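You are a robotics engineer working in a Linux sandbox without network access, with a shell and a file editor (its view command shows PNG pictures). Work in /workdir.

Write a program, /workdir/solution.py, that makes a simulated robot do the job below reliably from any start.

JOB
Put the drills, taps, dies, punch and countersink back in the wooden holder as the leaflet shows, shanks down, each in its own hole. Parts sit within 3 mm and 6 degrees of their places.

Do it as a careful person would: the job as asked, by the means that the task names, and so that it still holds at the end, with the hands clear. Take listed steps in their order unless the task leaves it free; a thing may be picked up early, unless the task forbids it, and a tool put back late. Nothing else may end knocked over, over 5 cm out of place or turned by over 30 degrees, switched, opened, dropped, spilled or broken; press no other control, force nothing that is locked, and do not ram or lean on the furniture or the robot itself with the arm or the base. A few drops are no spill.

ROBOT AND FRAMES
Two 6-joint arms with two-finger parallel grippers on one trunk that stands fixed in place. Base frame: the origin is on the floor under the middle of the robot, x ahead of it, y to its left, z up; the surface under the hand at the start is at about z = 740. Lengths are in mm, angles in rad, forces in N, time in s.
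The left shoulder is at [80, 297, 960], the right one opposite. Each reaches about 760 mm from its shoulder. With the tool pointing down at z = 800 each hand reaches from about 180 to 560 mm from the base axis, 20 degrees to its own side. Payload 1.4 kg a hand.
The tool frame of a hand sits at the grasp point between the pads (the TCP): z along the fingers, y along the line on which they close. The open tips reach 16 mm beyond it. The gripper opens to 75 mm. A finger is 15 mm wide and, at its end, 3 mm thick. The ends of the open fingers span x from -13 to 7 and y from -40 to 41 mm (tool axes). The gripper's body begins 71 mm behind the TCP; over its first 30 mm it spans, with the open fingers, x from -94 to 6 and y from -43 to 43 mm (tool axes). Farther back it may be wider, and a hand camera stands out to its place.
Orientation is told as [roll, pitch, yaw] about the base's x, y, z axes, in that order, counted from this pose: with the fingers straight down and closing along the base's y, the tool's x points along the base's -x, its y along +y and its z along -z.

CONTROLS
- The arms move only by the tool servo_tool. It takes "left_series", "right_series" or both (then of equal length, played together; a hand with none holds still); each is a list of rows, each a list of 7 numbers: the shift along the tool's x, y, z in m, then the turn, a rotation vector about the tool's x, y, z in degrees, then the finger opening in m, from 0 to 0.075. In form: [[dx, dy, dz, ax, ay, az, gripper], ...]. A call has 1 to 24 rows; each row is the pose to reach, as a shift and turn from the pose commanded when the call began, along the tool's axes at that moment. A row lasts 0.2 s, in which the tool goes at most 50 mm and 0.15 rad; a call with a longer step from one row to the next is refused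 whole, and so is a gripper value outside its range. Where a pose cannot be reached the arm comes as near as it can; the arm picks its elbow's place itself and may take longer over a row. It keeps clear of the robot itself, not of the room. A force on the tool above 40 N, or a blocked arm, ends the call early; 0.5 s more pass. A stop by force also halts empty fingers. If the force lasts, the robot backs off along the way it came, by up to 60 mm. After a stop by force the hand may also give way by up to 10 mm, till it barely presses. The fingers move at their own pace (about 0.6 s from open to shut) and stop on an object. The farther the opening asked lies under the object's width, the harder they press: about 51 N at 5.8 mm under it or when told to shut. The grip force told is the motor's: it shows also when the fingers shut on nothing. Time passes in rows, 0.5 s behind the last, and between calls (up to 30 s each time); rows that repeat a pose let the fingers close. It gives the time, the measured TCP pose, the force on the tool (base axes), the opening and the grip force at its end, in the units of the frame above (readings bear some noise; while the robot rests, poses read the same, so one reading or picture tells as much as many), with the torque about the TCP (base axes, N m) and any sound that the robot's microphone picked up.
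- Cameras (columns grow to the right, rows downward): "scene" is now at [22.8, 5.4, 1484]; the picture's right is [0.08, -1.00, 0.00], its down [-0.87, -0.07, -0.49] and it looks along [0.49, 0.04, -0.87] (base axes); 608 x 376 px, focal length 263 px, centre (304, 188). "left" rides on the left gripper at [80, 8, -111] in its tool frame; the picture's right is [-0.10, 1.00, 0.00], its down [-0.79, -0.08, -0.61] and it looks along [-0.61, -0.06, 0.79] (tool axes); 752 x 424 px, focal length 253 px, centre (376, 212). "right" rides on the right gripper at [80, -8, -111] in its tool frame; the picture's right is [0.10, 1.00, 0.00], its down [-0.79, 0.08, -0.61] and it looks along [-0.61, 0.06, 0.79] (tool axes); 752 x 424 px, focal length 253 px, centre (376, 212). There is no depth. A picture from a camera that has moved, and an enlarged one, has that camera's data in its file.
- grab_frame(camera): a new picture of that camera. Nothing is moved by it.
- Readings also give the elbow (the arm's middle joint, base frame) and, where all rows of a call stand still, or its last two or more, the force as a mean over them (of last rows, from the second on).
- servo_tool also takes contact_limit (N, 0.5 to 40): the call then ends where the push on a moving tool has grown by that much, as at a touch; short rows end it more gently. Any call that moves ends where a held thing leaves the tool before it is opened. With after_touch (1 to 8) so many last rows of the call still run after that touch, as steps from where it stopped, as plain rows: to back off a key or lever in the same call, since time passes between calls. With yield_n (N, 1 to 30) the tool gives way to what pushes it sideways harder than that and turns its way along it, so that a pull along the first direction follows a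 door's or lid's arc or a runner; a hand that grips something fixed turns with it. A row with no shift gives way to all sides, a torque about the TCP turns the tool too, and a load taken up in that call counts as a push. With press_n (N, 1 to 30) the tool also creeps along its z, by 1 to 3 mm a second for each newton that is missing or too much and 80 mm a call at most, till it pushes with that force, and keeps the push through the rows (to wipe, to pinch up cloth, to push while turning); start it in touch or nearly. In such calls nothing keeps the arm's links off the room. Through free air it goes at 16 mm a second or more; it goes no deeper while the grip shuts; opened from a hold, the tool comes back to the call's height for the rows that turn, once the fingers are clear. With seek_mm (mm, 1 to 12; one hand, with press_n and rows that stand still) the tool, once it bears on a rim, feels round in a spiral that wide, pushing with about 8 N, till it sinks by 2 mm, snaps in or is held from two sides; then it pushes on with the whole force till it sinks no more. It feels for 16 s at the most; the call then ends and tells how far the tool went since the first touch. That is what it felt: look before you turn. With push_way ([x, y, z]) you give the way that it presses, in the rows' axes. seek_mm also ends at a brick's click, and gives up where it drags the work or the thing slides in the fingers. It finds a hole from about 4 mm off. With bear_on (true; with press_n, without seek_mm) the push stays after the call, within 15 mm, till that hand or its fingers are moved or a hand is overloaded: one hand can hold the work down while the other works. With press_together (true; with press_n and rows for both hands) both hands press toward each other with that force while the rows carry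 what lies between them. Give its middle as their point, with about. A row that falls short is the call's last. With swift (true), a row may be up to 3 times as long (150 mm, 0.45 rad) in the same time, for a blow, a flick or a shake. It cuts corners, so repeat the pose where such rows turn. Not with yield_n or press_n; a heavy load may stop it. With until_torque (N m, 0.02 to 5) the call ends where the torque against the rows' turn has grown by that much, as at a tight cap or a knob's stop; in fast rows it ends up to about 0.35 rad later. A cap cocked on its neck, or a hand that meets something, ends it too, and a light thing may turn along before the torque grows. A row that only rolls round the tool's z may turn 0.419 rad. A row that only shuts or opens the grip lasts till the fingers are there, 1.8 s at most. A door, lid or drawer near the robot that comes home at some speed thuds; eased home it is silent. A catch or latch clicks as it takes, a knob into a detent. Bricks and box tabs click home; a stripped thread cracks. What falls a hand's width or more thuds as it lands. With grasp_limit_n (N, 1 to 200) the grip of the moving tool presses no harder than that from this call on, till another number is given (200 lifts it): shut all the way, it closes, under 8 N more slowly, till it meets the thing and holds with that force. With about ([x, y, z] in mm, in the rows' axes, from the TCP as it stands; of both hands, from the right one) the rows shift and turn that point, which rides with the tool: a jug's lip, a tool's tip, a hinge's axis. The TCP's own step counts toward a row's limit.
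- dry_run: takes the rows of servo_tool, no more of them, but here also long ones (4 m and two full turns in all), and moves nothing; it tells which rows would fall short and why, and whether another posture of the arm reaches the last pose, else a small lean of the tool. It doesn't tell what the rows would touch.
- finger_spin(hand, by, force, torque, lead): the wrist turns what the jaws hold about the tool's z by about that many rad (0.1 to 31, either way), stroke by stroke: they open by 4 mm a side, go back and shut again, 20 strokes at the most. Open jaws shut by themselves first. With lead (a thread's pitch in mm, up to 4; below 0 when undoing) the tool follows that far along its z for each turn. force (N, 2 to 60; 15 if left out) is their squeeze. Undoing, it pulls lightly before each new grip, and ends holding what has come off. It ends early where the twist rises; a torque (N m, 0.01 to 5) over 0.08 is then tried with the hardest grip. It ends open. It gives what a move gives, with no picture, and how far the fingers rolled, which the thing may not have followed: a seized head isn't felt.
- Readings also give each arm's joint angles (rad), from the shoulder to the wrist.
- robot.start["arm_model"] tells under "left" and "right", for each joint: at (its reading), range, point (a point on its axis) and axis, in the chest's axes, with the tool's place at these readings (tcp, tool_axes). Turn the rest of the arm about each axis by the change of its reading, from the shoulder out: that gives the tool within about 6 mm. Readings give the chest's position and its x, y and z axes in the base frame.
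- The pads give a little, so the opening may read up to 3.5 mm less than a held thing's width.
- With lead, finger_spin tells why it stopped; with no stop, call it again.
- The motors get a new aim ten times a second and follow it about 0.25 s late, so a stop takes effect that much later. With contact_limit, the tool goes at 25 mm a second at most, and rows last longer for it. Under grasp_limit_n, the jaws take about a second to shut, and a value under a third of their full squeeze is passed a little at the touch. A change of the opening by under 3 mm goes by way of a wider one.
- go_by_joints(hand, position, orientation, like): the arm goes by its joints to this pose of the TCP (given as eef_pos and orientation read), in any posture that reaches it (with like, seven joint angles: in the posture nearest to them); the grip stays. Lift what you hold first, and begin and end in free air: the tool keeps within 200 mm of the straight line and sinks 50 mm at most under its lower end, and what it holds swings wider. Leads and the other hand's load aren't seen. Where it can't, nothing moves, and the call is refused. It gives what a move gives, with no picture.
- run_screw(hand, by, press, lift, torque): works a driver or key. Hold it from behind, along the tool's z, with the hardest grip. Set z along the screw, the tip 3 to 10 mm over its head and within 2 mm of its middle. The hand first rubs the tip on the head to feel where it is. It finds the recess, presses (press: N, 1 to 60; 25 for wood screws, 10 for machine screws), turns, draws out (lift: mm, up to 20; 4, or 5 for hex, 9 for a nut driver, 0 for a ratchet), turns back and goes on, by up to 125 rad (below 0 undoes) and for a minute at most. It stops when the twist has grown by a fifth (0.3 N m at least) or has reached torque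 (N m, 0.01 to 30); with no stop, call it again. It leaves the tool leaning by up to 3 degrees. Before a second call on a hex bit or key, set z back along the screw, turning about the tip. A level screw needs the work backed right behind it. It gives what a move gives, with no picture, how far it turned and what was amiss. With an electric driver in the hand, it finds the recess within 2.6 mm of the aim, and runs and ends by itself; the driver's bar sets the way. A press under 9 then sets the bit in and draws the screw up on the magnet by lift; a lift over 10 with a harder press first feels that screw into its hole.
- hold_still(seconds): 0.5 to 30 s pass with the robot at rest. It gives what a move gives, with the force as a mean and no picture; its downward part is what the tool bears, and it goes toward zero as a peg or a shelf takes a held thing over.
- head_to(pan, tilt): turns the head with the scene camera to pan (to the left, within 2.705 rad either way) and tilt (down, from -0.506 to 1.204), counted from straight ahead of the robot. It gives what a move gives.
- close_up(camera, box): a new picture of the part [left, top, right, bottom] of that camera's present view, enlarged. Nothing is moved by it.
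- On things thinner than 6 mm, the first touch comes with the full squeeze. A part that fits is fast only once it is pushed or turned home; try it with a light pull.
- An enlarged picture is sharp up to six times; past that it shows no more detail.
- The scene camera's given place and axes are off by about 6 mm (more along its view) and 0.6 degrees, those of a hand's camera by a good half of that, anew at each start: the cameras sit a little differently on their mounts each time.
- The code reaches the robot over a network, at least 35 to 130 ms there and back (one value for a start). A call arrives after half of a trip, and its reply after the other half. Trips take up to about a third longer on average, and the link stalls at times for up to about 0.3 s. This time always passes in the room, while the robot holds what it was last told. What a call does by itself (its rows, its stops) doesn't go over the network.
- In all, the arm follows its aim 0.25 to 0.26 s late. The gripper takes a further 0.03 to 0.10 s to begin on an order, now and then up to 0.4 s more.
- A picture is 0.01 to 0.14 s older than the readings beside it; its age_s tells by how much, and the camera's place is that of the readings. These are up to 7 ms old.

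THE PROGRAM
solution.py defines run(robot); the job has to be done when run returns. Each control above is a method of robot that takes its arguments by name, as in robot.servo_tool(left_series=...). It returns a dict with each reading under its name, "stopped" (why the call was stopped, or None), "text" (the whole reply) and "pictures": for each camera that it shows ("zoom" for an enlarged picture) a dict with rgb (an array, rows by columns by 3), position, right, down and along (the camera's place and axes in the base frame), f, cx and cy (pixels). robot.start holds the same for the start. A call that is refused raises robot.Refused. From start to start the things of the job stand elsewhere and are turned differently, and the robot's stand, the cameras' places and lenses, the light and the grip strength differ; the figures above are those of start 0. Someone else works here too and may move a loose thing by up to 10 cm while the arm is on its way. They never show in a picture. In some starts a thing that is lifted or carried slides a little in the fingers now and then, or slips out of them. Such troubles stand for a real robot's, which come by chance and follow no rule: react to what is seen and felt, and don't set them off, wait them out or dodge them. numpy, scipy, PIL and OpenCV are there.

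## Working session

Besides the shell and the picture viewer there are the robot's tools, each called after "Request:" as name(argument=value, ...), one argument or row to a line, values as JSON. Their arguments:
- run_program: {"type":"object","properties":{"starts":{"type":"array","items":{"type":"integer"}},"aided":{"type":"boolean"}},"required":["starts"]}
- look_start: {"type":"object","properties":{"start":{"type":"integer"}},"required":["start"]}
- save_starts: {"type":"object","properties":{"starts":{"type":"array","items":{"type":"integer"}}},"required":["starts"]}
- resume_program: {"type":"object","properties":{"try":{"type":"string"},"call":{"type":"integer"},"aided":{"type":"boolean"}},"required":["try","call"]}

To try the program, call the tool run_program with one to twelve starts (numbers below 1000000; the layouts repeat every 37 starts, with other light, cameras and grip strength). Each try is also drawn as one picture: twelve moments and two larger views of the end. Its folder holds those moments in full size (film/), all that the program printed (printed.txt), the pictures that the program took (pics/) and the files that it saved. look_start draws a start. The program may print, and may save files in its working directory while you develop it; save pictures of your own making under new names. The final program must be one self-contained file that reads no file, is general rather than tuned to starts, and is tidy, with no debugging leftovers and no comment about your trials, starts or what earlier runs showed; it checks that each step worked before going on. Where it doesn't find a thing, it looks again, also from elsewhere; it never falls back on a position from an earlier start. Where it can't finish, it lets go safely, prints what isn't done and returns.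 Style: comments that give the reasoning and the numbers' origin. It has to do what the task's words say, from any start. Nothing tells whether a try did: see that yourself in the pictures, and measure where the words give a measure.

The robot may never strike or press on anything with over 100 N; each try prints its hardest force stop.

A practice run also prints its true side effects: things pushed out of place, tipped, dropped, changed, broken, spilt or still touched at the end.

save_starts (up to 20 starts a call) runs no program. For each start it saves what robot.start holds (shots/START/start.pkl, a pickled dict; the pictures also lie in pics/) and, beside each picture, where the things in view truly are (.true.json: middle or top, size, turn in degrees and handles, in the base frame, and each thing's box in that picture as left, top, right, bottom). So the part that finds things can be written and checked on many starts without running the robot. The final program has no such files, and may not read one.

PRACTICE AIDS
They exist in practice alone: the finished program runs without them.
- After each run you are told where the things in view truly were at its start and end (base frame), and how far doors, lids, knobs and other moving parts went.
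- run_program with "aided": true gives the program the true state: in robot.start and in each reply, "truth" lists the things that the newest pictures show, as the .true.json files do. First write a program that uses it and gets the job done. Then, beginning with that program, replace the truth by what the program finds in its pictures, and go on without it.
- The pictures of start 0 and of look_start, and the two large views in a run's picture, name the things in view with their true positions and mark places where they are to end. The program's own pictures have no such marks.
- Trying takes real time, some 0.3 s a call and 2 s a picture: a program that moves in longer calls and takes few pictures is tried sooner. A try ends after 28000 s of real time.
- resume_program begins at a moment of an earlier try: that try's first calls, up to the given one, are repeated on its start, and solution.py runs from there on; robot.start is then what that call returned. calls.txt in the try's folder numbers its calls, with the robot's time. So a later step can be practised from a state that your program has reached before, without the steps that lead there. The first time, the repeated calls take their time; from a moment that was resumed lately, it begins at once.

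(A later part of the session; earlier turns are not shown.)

```bash
cd /workdir; cat > dev/kin0.py <<'E'
import pickle,numpy as np
from scipy.spatial.transform import Rotation as Ro
from scipy.optimize import least_squares
D=np.diag([-1.,1,-1])
def rot(yaw,pitch): return Ro.from_euler('ZY',[yaw,-pitch],degrees=True).as_matrix()@D
class K:
    def __init__(s,m):
        i=[0,1,3,4,5,6]; s.at=np.array(m['at'])[i]; s.rng=np.array(m['range'])[i]; s.pt=np.array(m['point'])[i]+[0,0,960]; s.ax=np.array(m['axis'])[i]; s.p=np.array(m['tcp'])+[0,0,960]; s.R=np.array(m['tool_axes']).T
    def fk(s,q):
        R=np.eye(3);t=np.zeros(3)
        for a,p,d in zip(s.ax,s.pt,q-s.at):
            Q=Ro.from_rotvec(a*d).as_matrix(); t=t+R@(p-Q@p); R=R@Q
        return R@s.R,R@s.p+t
if __name__=='__main__':
  st=pickle.load(open('shots/21/start.pkl','rb')); k=K(st['arm_model']['left'])
  R,p=k.fk(np.array([0.648,1.4,0.328,0.456,1.6,0.028])); print(p,Ro.from_matrix(R@D).as_euler('xyz'))
  for h in ('left','right'):
    k2=K(st['arm_model'][h]); R,p=k2.fk(np.array([0,0,0,0,np.pi/2,0])); print(h,p.round(1),R.round(3).tolist())
  for z in (750,790,820,860):
    row=[]
    for th in (0,10,20,30,40,50,60,70):
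        out=[]
        for el in (.035,.3):
            def f(x):
                R,p=k.fk(np.array([0,x[0],el,x[1],np.pi/2,0])); return [p[2]-z,300*(np.arctan2(R[0,2],-R[2,2])-np.radians(th))]
            x=least_squares(f,[1.3,.5]).x; out.append(int(k.fk(np.array([0,x[0],el,x[1],np.pi/2,0]))[1][0]-60))
        row.append(f'{th}:{out[0]}/{out[1]}')
    print(z,*row)
E
python3 dev/kin0.py
cat > solution.py <<'E'
import numpy as np, json, cv2, time, pickle
from scipy.spatial.transform import Rotation as Ro
D=np.diag([-1.,1,-1])
def rot(yaw,pitch): return Ro.from_euler('ZY',[yaw,-pitch],degrees=True).as_matrix()@D
def run(robot):
    st=robot.start; cmd={}; log=[]
    for h in ('left','right'):
        cmd[h]=(Ro.from_euler('xyz',st[h+'_orientation']).as_matrix()@D,np.array(st[h+'_eef_pos']))
    def go(h,R,p,g=0.075,**k):
        R0,p0=cmd[h]; p=np.array(p,float); d=R0.T@(p-p0); w=Ro.from_matrix(R0.T@R).as_rotvec()
        n=int(max(1,np.ceil(np.linalg.norm(d)/30),np.ceil(np.linalg.norm(w)/.1)))
        rows=[[*(d*(i+1)/n/1000),*np.degrees(w*(i+1)/n),g] for i in range(n)]
        r=robot.servo_tool(**{h+'_series':[[float(a) for a in x] for x in rows]},**k); cmd[h]=(R,p)
        if r['stopped']: print(r['stopped'])
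        return r
    sc=st['pictures']['scene']
    go('left',rot(0,0),[300,330,1000])
    def shot(r,name):
        P=np.array(r['right_eef_pos'])+cmd['right'][0]@[-10,0,-75]-sc['position']; d=P@sc['along']; u=sc['cx']+sc['f']*(P@sc['right'])/d; v=sc['cy']+sc['f']*(P@sc['down'])/d; w=sc['f']*125/d
        z=robot.close_up(camera='scene',box=[float(max(0,u-w*1.6)),float(max(0,v-w)),float(min(608,u+w*1.6)),float(min(376,v+w))])
        log.append((name,r,z['pictures']['zoom']))
    p=np.array([380,-250,930.]); v=p+[0,0,70]-sc['position']; v/=np.linalg.norm(v)
    y=v; z=np.array([0,0,-1.]); z-=y*(y@z); z/=np.linalg.norm(z)
    shot(go('right',np.c_[np.cross(y,z),y,z],p,0.01),'side')
    x=-v; R=np.c_[x,np.cross(z,x),z]
    shot(go('right',R,p,0.01),'front')
    shot(go('right',R,p,0.075),'front')
    pickle.dump(log,open('log.pkl','wb'))
E
```

```text
[ 622.38014134 -121.18742989  851.54736935] [-0.01065056 -0.95777992 -0.59924856]
left [  64.   300.  1709.2] [[1.0, -0.0, 0.0], [0.0, 1.0, -0.0], [-0.0, 0.0, 1.0]]
right [  63.9 -300.  1709.3] [[1.0, -0.0, -0.0], [0.0, 1.0, 0.0], [0.0, -0.0, 1.0]]
750 0:488/491 10:530/533 20:573/575 30:615/617 40:654/656 50:688/691 60:716/719 70:736/739
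790 0:484/487 10:526/528 20:569/571 30:611/614 40:652/654 50:688/691 60:719/721 70:742/744
820 0:479/482 10:521/523 20:564/566 30:607/610 40:649/651 50:686/689 60:719/721 70:743/746
860 0:469/472 10:511/513 20:554/557 30:598/601 40:641/644 50:681/684 60:716/718 70:743/746
```

Request:
run_program(
  starts=[15],
)

```text
start 15: the program ran to its end; ended at 8 s after 7 calls; force stops 0; side effects: none; picture: runs/007_start15/film.png
truly, at the start (base frame, mm): smallest twist drill middle [446.0, 311.0, 782.0], turned -88.0 degrees; smallest thread tap middle [356.0, 349.0, 773.0], turned -48.0 degrees; small twist drill middle [358.0, 307.0, 784.0], turned -8.0 degrees; small thread tap middle [444.0, 353.0, 780.0], turned 32.0 degrees; large twist drill middle [488.0, 354.0, 789.0], turned 72.0 degrees; large thread tap middle [490.0, 312.0, 782.0], turned 112.0 degrees; largest twist drill middle [312.0, 347.0, 798.0], turned 152.0 degrees; largest thread tap middle [402.0, 309.0, 785.0], turned -168.0 degrees; red dot punch middle [400.0, 351.0, 789.0], turned -128.0 degrees; gold countersink middle [574.0, 83.0, 767.0], turned 61.0 degrees; smallest thread die middle [555.0, -249.0, 744.0], turned 13.0 degrees; small thread die middle [376.0, -249.0, 745.0], turned 86.0 degrees; large thread die middle [466.0, -113.0, 747.0], turned -140.0 degrees; largest thread die middle [388.0, 37.0, 749.0], turned -50.0 degrees; white wash rack middle [401.0, 330.0, 752.0], turned -88.0 degrees; door lever middle [139.0, 572.0, 1021.0], turned to -0.0 degrees (shut 0.0, open 40.0)
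truly, at the end (base frame, mm): smallest twist drill middle [446.0, 311.0, 782.0], turned -88.0 degrees; smallest thread tap middle [356.0, 349.0, 773.0], turned -48.0 degrees; small twist drill middle [358.0, 307.0, 784.0], turned -8.0 degrees; small thread tap middle [444.0, 353.0, 780.0], turned 32.0 degrees; large twist drill middle [488.0, 354.0, 789.0], turned 72.0 degrees; large thread tap middle [490.0, 312.0, 782.0], turned 112.0 degrees; largest twist drill middle [312.0, 347.0, 798.0], turned 152.0 degrees; largest thread tap middle [402.0, 309.0, 785.0], turned -168.0 degrees; red dot punch middle [400.0, 351.0, 789.0], turned -128.0 degrees; gold countersink middle [574.0, 83.0, 767.0], turned 61.0 degrees; smallest thread die middle [555.0, -249.0, 744.0], turned 13.0 degrees; small thread die middle [376.0, -249.0, 745.0], turned 86.0 degrees; large thread die middle [466.0, -113.0, 747.0], turned -140.0 degrees; largest thread die middle [388.0, 37.0, 749.0], turned -50.0 degrees; pin link middle [345.0, -328.0, 760.0], turned -83.0 degrees; pin link middle [413.0, -334.0, 760.0], turned -95.0 degrees
truly, parts that move: door lever turns from 0 (shut) to 40 (open) degrees: -0 at the start, -0 to -0 on the way, -0 at the end
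```

```bash
cd /workdir; d=$(ls -d runs/*|tail -1); cat > dev/grip0.py <<E
import pickle,numpy as np,cv2
from scipy.spatial.transform import Rotation as Ro
D=np.diag([-1.,1,-1]); out=[]
for name,r,p in pickle.load(open('$d/log.pkl','rb')):
    R=Ro.from_euler('xyz',r['right_orientation']).as_matrix()@D; t=np.array(r['right_eef_pos'])
    a,b=np.meshgrid(np.arange(-130,130,.4),np.arange(-200,40,.4))
    L=np.stack([a,0*a,b] if name=='side' else [0*a-20,a,b],-1); P=L@R.T+t-p['position']
    d=P@p['along']; u=p['cx']+p['f']*(P@p['right'])/d-.5; v=p['cy']+p['f']*(P@p['down'])/d-.5
    im=cv2.remap(p['rgb'],u.astype('f4'),v.astype('f4'),cv2.INTER_LINEAR); im=(255*(im/255.)**.5).astype('u1')
    for k in range(-120,121,20):
        for m in range(-180,21,20): cv2.circle(im,(int((k+130)/.4),int((m+200)/.4)),3 if k==0 and m==0 else 1,(255,0,0),-1)
    out.append(im)
cv2.imwrite('dev/m.png',np.hstack(out)[...,::-1])
E
python3 dev/grip0.py
```

```text
(no output)
```

View /workdir/dev/m.png

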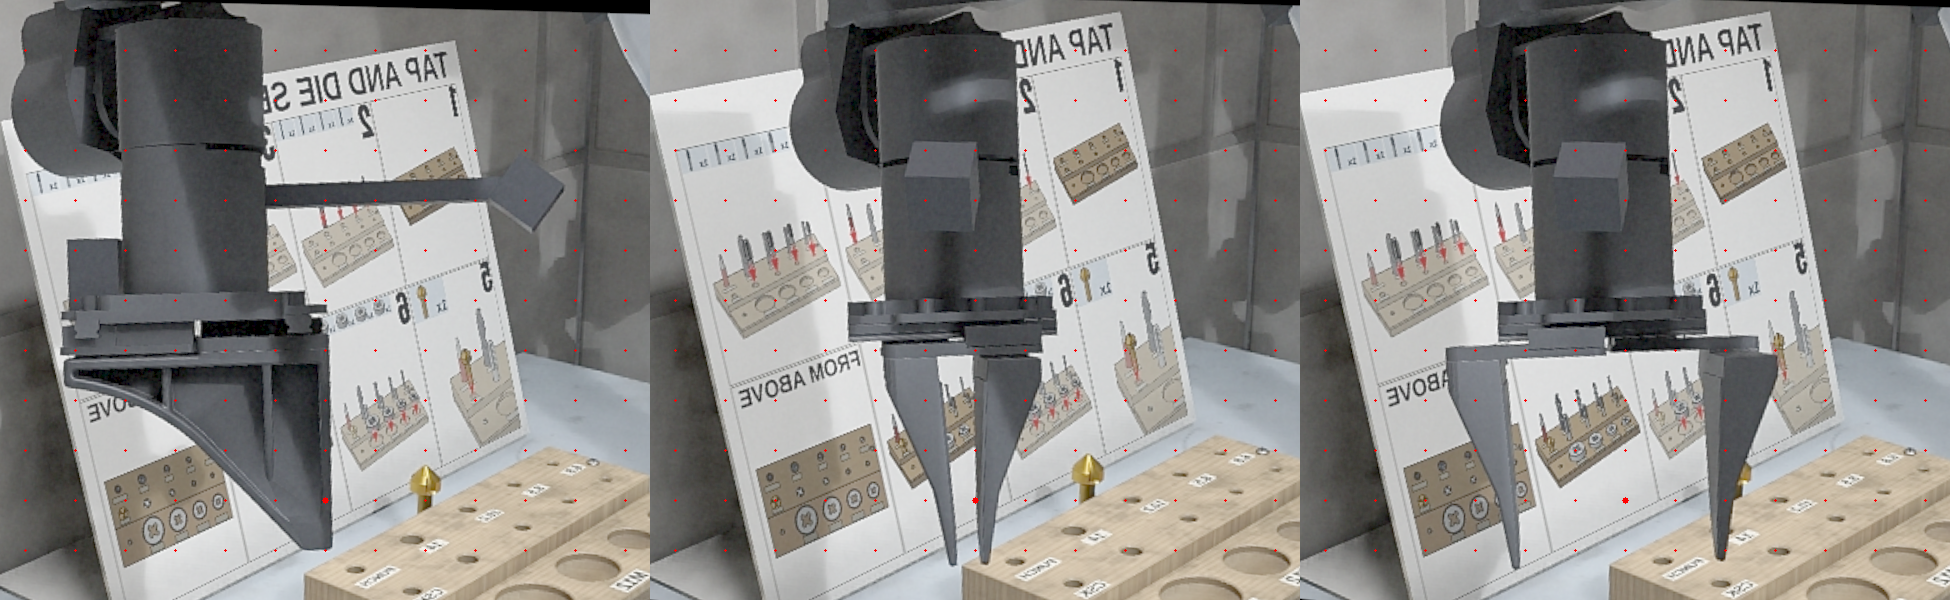

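```bash
cd /workdir
cat > solution.py <<'E'
import numpy as np, json, cv2, time, pickle, sys
sys.path.insert(0,'/workdir/dev')
from kin0 import *
def run(robot):
    st=robot.start; cmd={}; log=[]
    for h in ('left','right'):
        cmd[h]=(Ro.from_euler('xyz',st[h+'_orientation']).as_matrix()@D,np.array(st[h+'_eef_pos']))
    k=K(st['arm_model']['left'])
    def go(h,R,p,g=0.075,tag='',pic=False,zoom=(),**kw):
        R0,p0=cmd[h]; p=np.array(p,float); d=R0.T@(p-p0); w=Ro.from_matrix(R0.T@R).as_rotvec()
        n=int(max(1,np.ceil(np.linalg.norm(d)/30),np.ceil(np.linalg.norm(w)/.1)))
        rows=[[*(d*(i+1)/n/1000),*np.degrees(w*(i+1)/n),g] for i in range(n)]
        r=robot.servo_tool(**{h+'_series':[[float(a) for a in x] for x in rows]},**kw); cmd[h]=(R,p)
        if r['stopped']: print(r['stopped'])
        e=dict(h=h,R=R,p=p,r=r,tag=tag,pics=[])
        if pic: e['pics'].append(robot.grab_frame(camera=h)['pictures'][h])
        for b in zoom: e['pics'].append(robot.close_up(camera=h,box=b)['pictures']['zoom'])
        log.append(e); return r
    go('right',rot(0,0),[280,-300,960])
    # start 22: holder T0 ~(536,138); rack (533,311)
    go('left',rot(0,10),[420,300,930],pic=True)
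    go('left',rot(0,20),[500,305,900],.03,pic=True,zoom=[[230,0,530,170]])
    go('left',rot(-20,25),[520,200,920],.01,pic=True)
    go('left',rot(-25,25),[545,80,850],.01,pic=True,zoom=[[230,0,530,170]])
    for R,p in ((rot(-25,25),[545,80,850]),(rot(-35,45),[578,-70,835])):
        r=go('left',R,p,.01,pic=True)
        q0=np.array(r['left_joint angles'])[[0,1,3,4,5,6]]; R0,p0=k.fk(q0)
        for i,a in enumerate([1,2,3,4,5,4,3,2,1,0,-1,-2,-3,-4,-5,-4,-3,-2,-1,0,1,2]):
            R1,p1=k.fk(q0+a*np.array([.003,.003,.003,.005,.005,.005])); go('left',R1@R0.T@R,p+p1-p0,.01,tag='id',pic=i%2==0)
    go('left',rot(-30,10),[480,60,840],.06,pic=True,zoom=[[230,0,530,170]])
    go('left',rot(20,0),[430,100,860],.06,pic=True)
    go('left',rot(-70,10),[470,60,880],.06,pic=True)
    go('left',rot(0,0),[330,300,960])
    go('right',rot(30,15),[480,-40,860],.06,pic=True,zoom=[[230,0,530,170]])
    go('right',rot(40,35),[560,30,850],.01,pic=True)
    go('right',rot(80,15),[480,-60,900],.06,pic=True)
    go('right',rot(0,0),[400,-100,950],.06,pic=True)
    pickle.dump((st,log),open('log.pkl','wb'))
E
```

```text
(no output)
```

Request:
run_program(
  starts=[22],
)

```text
start 22: the program ran to its end; ended at 70 s after 98 calls; force stops 0; side effects: none; picture: runs/008_start22/film.png
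truly, at the start (base frame, mm): smallest twist drill middle [582.0, 295.0, 782.0], turned -76.0 degrees; smallest thread tap middle [486.0, 315.0, 773.0], turned -36.0 degrees; small twist drill middle [496.0, 274.0, 784.0], turned 4.0 degrees; small thread tap middle [571.0, 336.0, 780.0], turned 44.0 degrees; large twist drill middle [614.0, 347.0, 789.0], turned 84.0 degrees; large thread tap middle [624.0, 306.0, 782.0], turned 124.0 degrees; largest twist drill middle [443.0, 304.0, 798.0], turned 164.0 degrees; largest thread tap middle [539.0, 285.0, 785.0], turned -156.0 degrees; red dot punch middle [529.0, 326.0, 789.0], turned -116.0 degrees; gold countersink middle [415.0, 149.0, 767.0], turned -94.0 degrees; smallest thread die middle [406.0, 22.0, 744.0], turned 67.0 degrees; small thread die middle [429.0, -170.0, 745.0], turned -30.0 degrees; large thread die middle [510.0, -131.0, 747.0], turned -170.0 degrees; largest thread die middle [409.0, -59.0, 749.0], turned 95.0 degrees; pin link middle [395.0, -378.0, 760.0], turned -83.0 degrees; roller link middle [420.0, -470.0, 754.0], turned -76.0 degrees
truly, at the end (base frame, mm): smallest twist drill middle [582.0, 295.0, 782.0], turned -76.0 degrees; smallest thread tap middle [486.0, 315.0, 773.0], turned -36.0 degrees; small twist drill middle [496.0, 274.0, 784.0], turned 4.0 degrees; small thread tap middle [571.0, 336.0, 780.0], turned 44.0 degrees; large twist drill middle [614.0, 347.0, 789.0], turned 84.0 degrees; large thread tap middle [624.0, 306.0, 782.0], turned 124.0 degrees; largest twist drill middle [443.0, 304.0, 798.0], turned 164.0 degrees; largest thread tap middle [539.0, 285.0, 785.0], turned -156.0 degrees; red dot punch middle [529.0, 326.0, 789.0], turned -116.0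 degrees; gold countersink middle [415.0, 149.0, 767.0], turned -94.0 degrees; smallest thread die middle [406.0, 22.0, 744.0], turned 67.0 degrees; small thread die middle [429.0, -170.0, 745.0], turned -30.0 degrees; large thread die middle [510.0, -131.0, 747.0], turned -170.0 degrees; largest thread die middle [409.0, -59.0, 749.0], turned 95.0 degrees; door lever middle [189.0, 522.0, 1021.0], turned to -0.0 degrees (shut 0.0, open 40.0); white wash rack middle [534.0, 305.0, 752.0], turned -76.0 degrees
truly, parts that move: door lever turns from 0 (shut) to 40 (open) degrees: -0 at the start, -0 to -0 on the way, -0 at the end
```

```bash
cd /workdir; d=$(ls -d runs/*|tail -1); cat > dev/id0.py <<E
import sys;sys.path.insert(0,'dev')
from kin0 import *
import cv2
np.set_printoptions(linewidth=200,suppress=True)
st,log=pickle.load(open('$d/log.pkl','rb')); k=K(st['arm_model']['left'])
def ik(R,p,q):
    def f(q):
        A,b=k.fk(q); return np.r_[b-p,300*Ro.from_matrix(A@R.T).as_rotvec()]
    return least_squares(f,q).x
for e in log:
    if e['h']!='left':continue
    r=e['r'];q=np.array(r['left_joint angles'])[[0,1,3,4,5,6]]
    qm=ik(Ro.from_euler('xyz',r['left_orientation']).as_matrix()@D,np.array(r['left_eef_pos']),q); qc=ik(e['R'],e['p'],q)
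    print(e['tag'],(1000*(qc-qm)).round(1),r['left_force'],r['left_wrist_torque'])
ims=[p['rgb'] for e in log if e['tag']=='' and len(e['pics'])>1 for p in e['pics']][:6]
cv2.imwrite('dev/m.png',np.vstack([np.hstack(ims[i:i+2]) for i in (0,2,4)])[...,::-1])
E
python3 dev/id0.py
```

```text
 [  1.3   6.5  14.7 -10.7   6.9  -0.7] [-0.4, -0.3, 1.8] [-0.01, 0.08, 0.05]
 [ -4.1  12.   -4.5 -12.5   2.2  -2. ] [-9.0, 0.3, -0.8] [-0.06, 0.01, 0.01]
 [  5.1  21.  -24.9   6.4  -6.4 -10.1] [-7.2, 1.9, -2.5] [-0.02, -0.02, 0.03]
 [  0.7  21.  -22.2  16.8   5.7   1.1] [-10.9, 5.0, -0.9] [-0.06, -0.07, -0.06]
 [  0.1  20.8 -19.1  13.9   7.1  -0.3] [-4.7, 1.9, 0.1] [-0.07, -0.05, -0.04]
id [  0.7  18.3 -14.4  11.8   3.8   2.7] [-0.4, 0.3, -0.5] [-0.03, -0.01, -0.05]
id [ 4.2 14.5 -3.3  1.5  9.8  3.7] [-3.2, 2.8, 0.0] [-0.05, -0.02, -0.04]
id [ 3.7 15.5 -2.7  5.   6.4  3.8] [-0.5, 0.6, -0.2] [-0.06, 0.0, -0.03]
id [ 5.1 14.4  0.6  4.8  9.7  2.8] [-2.4, 1.8, 0.7] [-0.02, -0.03, -0.03]
id [ 5.2 16.3 -8.   6.6 10.6  5.2] [-9.4, 4.9, 0.6] [-0.04, -0.07, 0.07]
id [ 1.9 12.4 -8.8  0.2  5.6 -0.1] [-5.0, 2.5, -0.1] [-0.02, -0.05, -0.01]
id [  2.2   8.9 -11.6   9.4  -1.   -4. ] [-8.3, 4.0, -0.1] [0.01, -0.1, 0.01]
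id [-2.   5.4 -5.  -2.7 -5.6 -3.7] [-8.0, 2.9, -0.2] [-0.04, -0.04, 0.02]
id [-3.1  2.6 -1.3 -7.6 -8.9 -5.3] [-7.8, 2.5, -1.4] [0.0, -0.07, 0.04]
id [-3.7  0.7 -4.8 -1.2 -8.  -6.4] [-0.6, -0.3, 0.3] [0.03, -0.05, 0.07]
id [ -5.   -4.8  -3.   -3.5 -10.7  -9. ] [-3.9, 1.0, 0.0] [0.0, -0.05, 0.03]
id [-4.8 -5.2 -7.1 -6.2 -8.6 -7.6] [-2.9, 1.1, -1.1] [0.0, -0.04, 0.04]
id [-4.5 -9.5 -5.5 -6.6 -6.7 -5.2] [3.8, -1.8, -0.2] [0.03, 0.06, 0.05]
id [ -4.3 -10.8  -2.9   1.   -9.   -4.1] [11.1, -5.4, 0.5] [0.06, 0.07, 0.0]
id [ -1.2 -13.9  -6.7  -0.5  -3.1  -3.8] [2.4, -1.1, -0.8] [0.02, 0.04, 0.04]
id [  0.7 -10.8  -4.6   4.4   1.2   2.1] [0.7, -0.6, -0.4] [0.01, -0.02, 0.02]
id [ 2.8 -9.7 -1.8  3.7  5.6  2.9] [-0.7, 0.7, 0.8] [0.0, 0.05, 0.02]
id [ 3.  -5.  -5.2  0.4  8.8  7.5] [-3.9, 2.7, -1.5] [-0.03, -0.01, -0.03]
id [ 4.2 -3.1 -0.3  5.8  7.1  9.1] [4.7, -1.1, 0.4] [-0.01, 0.01, -0.05]
id [ 5.7 -0.8  1.5  3.8 10.2  6.7] [4.4, -1.8, 0.9] [-0.05, 0.02, -0.06]
id [ 5.5  3.8 -1.   2.8 11.9  5.3] [-1.6, 1.6, 0.8] [-0.02, 0.0, -0.04]
id [ 4.6  6.9  0.8  0.  11.9  4.1] [0.1, 0.3, 0.3] [0.0, -0.01, -0.13]
 [  4.5  16.5 -10.7 -11.2   3.4  -1.7] [-11.2, 8.2, 1.1] [-0.09, 0.03, -0.01]
id [ 5.4 16.  -0.6  1.3  8.2  3.3] [2.4, -0.8, 1.1] [0.02, 0.07, -0.02]
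id [ 2.4 16.2 -4.2  6.6  4.1  4. ] [1.2, -0.6, 0.8] [0.0, 0.04, -0.1]
id [ 4.7 16.2 -5.   5.4 10.2  4.7] [1.6, -1.2, 0.9] [0.03, -0.01, -0.03]
id [ 4.6 16.5 -1.   3.9  6.9  8. ] [4.0, -2.9, 1.3] [0.02, 0.07, -0.08]
id [ 5.2 17.4 -0.4  4.4  8.1  7.5] [-6.6, 5.3, 0.8] [-0.03, -0.08, -0.1]
id [ 2.9 14.6 -5.7  1.5  3.6  3. ] [3.1, -1.2, 1.6] [0.02, 0.06, -0.02]
id [  0.9  13.2 -11.9   2.   -3.2  -2.7] [2.3, -1.6, 0.5] [0.06, 0.02, -0.01]
id [  0.9  10.3 -15.7   2.8  -2.9  -3.9] [0.2, -1.0, 0.4] [0.03, 0.02, 0.02]
id [ 0.2  9.7 -5.  -4.2 -2.5 -4.8] [1.4, -1.9, 0.3] [0.06, 0.07, 0.11]
id [-3.2  5.7 -6.4 -4.8 -6.4 -8.6] [-1.1, 0.5, 0.7] [0.02, 0.07, 0.03]
id [ -5.2   1.   -7.2   1.7 -10.5  -6.4] [-4.6, 2.8, -0.3] [-0.02, -0.01, 0.02]
id [-4.  -1.6  2.9 -9.8 -9.1 -7. ] [-10.6, 7.5, 0.9] [-0.06, -0.08, 0.07]
id [-3.8 -2.2 -2.6  1.3 -4.7 -7.7] [6.4, -6.0, -0.1] [0.02, 0.07, 0.09]
id [ -5.8  -5.7  -4.2   2.5 -10.4  -5.9] [2.8, -3.3, 0.3] [0.05, 0.05, 0.07]
id [-4.  -8.9 -8.3 -1.3 -6.3 -9. ] [-8.4, 4.7, -1.5] [-0.04, -0.05, 0.07]
id [-4.  -6.3 -1.8  3.7 -4.  -4.7] [7.4, -5.6, -0.8] [0.06, 0.02, -0.04]
id [ 1.  -2.7 -4.4  8.7  0.9  0.3] [-5.2, 3.0, -0.6] [-0.1, -0.06, 0.05]
id [ 0.1  1.  -2.   6.6  3.1  2.7] [2.7, -1.7, 0.8] [-0.04, -0.02, -0.05]
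id [ 1.4  2.9 -7.3  8.   0.9  3.8] [-2.5, 2.0, -0.4] [-0.05, -0.01, -0.07]
id [ 4.3  4.5 -3.1 12.2  6.6  1.8] [0.8, -0.3, 1.6] [0.02, 0.0, -0.01]
id [ 2.6  7.7 -0.6  7.4  1.3  3.4] [-1.3, 1.4, 0.3] [-0.04, -0.06, -0.04]
id [ 5.2 10.1  2.8  2.8  8.7  4.5] [-1.1, 1.0, 1.1] [-0.03, -0.01, -0.06]
 [ -4.1 -21.9  -0.1  -6.5  -0.7  -3.7] [-3.4, 1.7, -1.7] [-0.06, 0.01, 0.0]
 [ -3.8 -15.3   6.    0.9  -4.4   7.3] [7.2, -4.2, -0.8] [0.05, -0.08, -0.06]
 [ 5.4  7.4  3.9 -0.8 -7.7 -9.3] [3.9, -2.2, 0.7] [0.09, 0.06, 0.0]
 [ -7.  -11.4   1.   10.3   9.    9. ] [6.1, -0.9, 0.9] [-0.04, -0.01, -0.02]
```

View /workdir/dev/m.png

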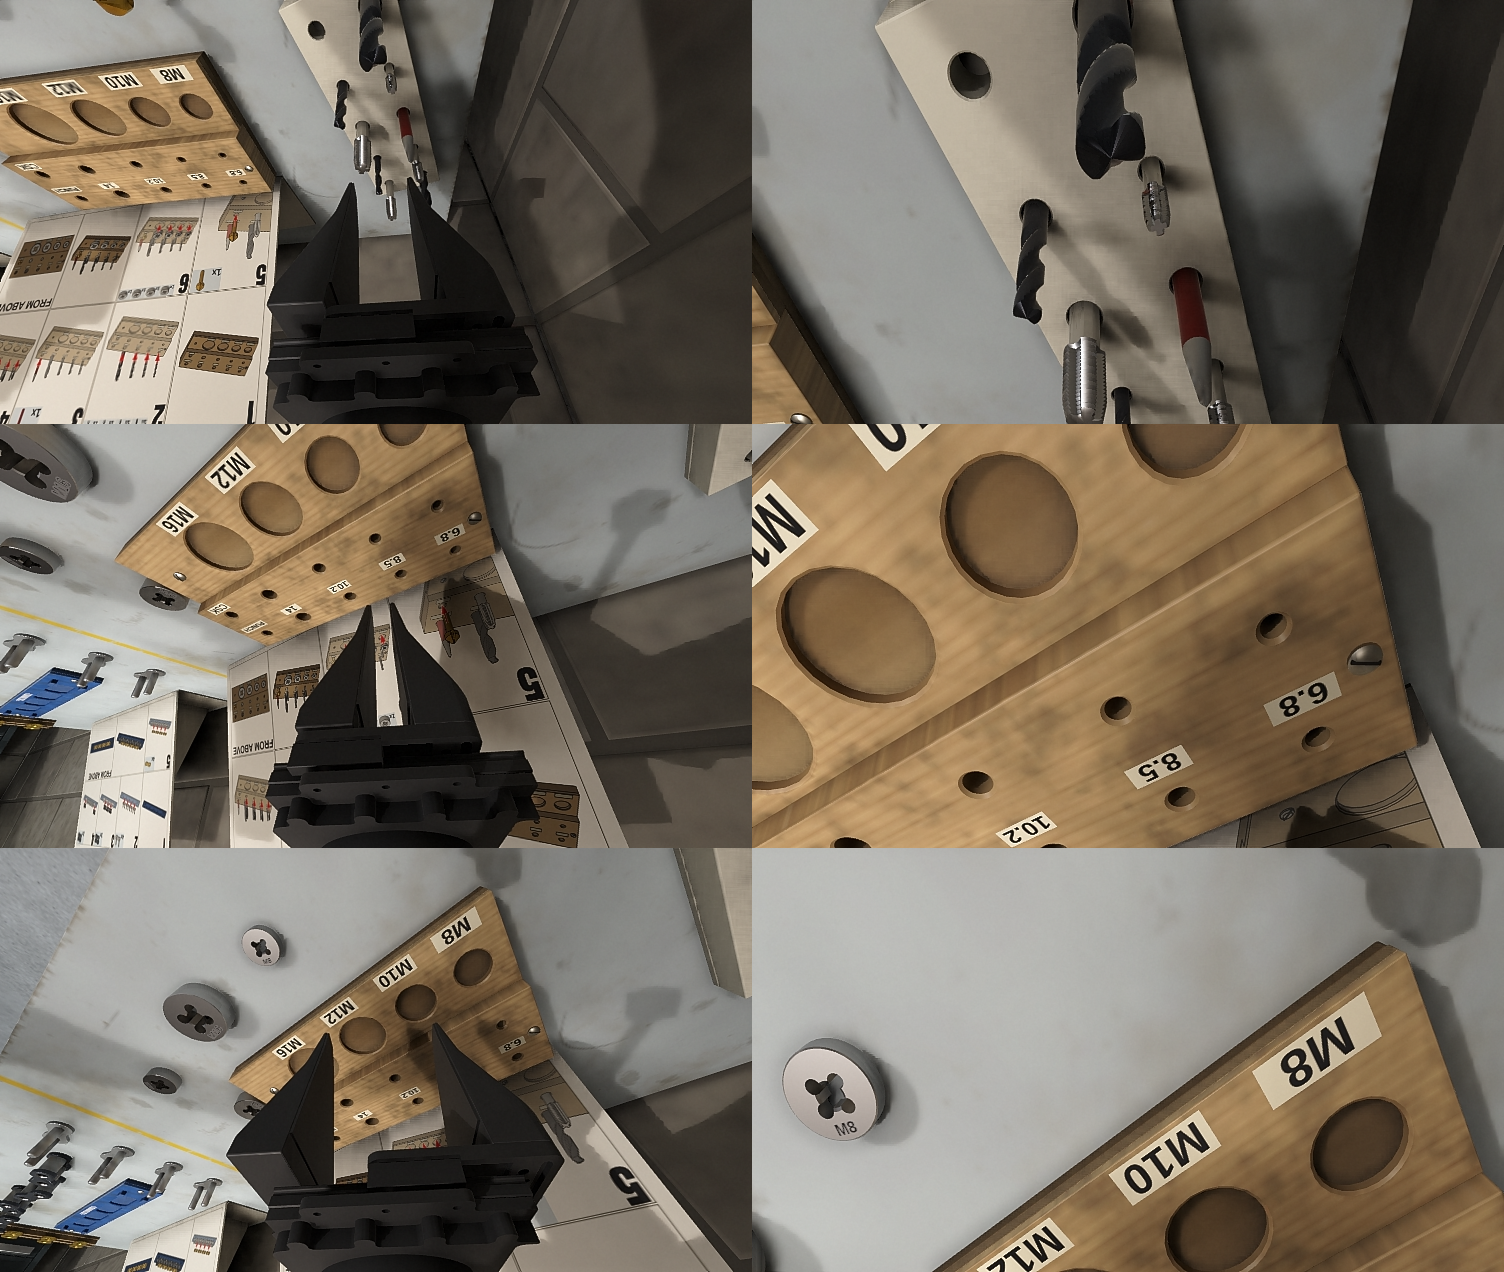

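```bash
cd /workdir
cat > dev/rect1.py <<'E'
import sys;sys.path.insert(0,'dev')
import numpy as np,cv2,json,io,contextlib
with contextlib.redirect_stdout(io.StringIO()): from ba0 import *
j=2;s=16;p=o.x[13+9*j:22+9*j]; c=cams[s]
R=Ro.from_rotvec(p[3:6]).as_matrix()@np.array([c['right'],c['down'],c['along']]).T; t=c['position']+p[6:9]
Rh=Ro.from_euler('z',p[2]).as_matrix()
im=cv2.imread(f'runs/005_start{s}/pics/001_zoom.png')
k=.2
X,Y=np.meshgrid(np.arange(70,-95,-k),np.arange(35,-245,-k),indexing='ij'); Z=np.where(X>-20,28.,16.)
P=(np.stack([X,Y,Z],-1)@Rh.T+[p[0],p[1],740]-t)@R
u=c['cx']+c['f']*P[...,0]/P[...,2]-.5;v=c['cy']+c['f']*P[...,1]/P[...,2]-.5
out=cv2.remap(im,u.astype('f4'),v.astype('f4'),cv2.INTER_CUBIC)
w=np.log(out[...,0]+8.)-np.log(out[...,2]+8.)
m=cv2.morphologyEx(((w>-.35)&(out[...,0]>80)).astype('u1'),cv2.MORPH_CLOSE,np.ones((9,9)))
m[(X>60)|(X<-84.5)|(Y>24)|(Y<-232)]=0
n,l,S,C=cv2.connectedComponentsWithStats(m)
for x,y,a,b,A in S[1:]:
    if A>1000: print('x %.1f %.1f y %.1f %.1f'%(70-k*(y+b),70-k*y,35-k*(x+a),35-k*x))
cv2.imwrite('dev/m.png',out)
E
python3 dev/rect1.py
python3 - <<'E'
import json,numpy as np
A={}
for s in range(37):
    T={}
    for c in ['scene','left','right']:
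        for t in json.load(open(f'shots/{s}/pics/000_{c}.true.json'))['things']: T[t['name']]=t
    if 'white wash rack' not in T: continue
    r=T['white wash rack'];a=np.radians(r['yaw']+90);R=np.array([[np.cos(a),-np.sin(a)],[np.sin(a),np.cos(a)]])
    for n,t in T.items():
        if any(k in n for k in ('drill','tap','punch')): A.setdefault(n,[]).append(R.T@(np.array(t['centre'][:2])-r['centre'][:2]))
for n,v in A.items(): print(n,len(v),np.mean(v,0).round(1),np.std(v,0).round(1))
E
```

```text
x 20.8 31.4 y -226.2 -193.4
x 20.8 30.6 y -10.0 10.8
x 20.8 30.6 y -56.0 -35.2
x 20.8 30.8 y -108.2 -87.4
x 21.0 30.8 y -166.2 -145.4
x -19.2 -7.0 y -222.4 -112.4
x -84.6 -71.0 y -172.6 -140.6
x -84.6 -71.4 y -61.2 -30.4
x -84.6 -71.2 y -113.4 -82.4
x -84.6 -71.8 y -14.8 15.6
smallest twist drill 31 [ 43.8 -20.9] [0.4 0.5]
smallest thread tap 32 [-44.1  20.9] [0.4 0.4]
small twist drill 32 [-44.1 -21. ] [0.4 0.5]
small thread tap 32 [43.8 21.1] [0.4 0.5]
large twist drill 32 [87.9 21. ] [0.4 0.6]
large thread tap 32 [ 87.9 -20.9] [0.4 0.6]
largest twist drill 32 [-88.1  21. ] [0.5 0.7]
largest thread tap 32 [ -0.2 -21. ] [0.5 0.4]
red dot punch 32 [-0.2 21.1] [0.4 0.3]
```

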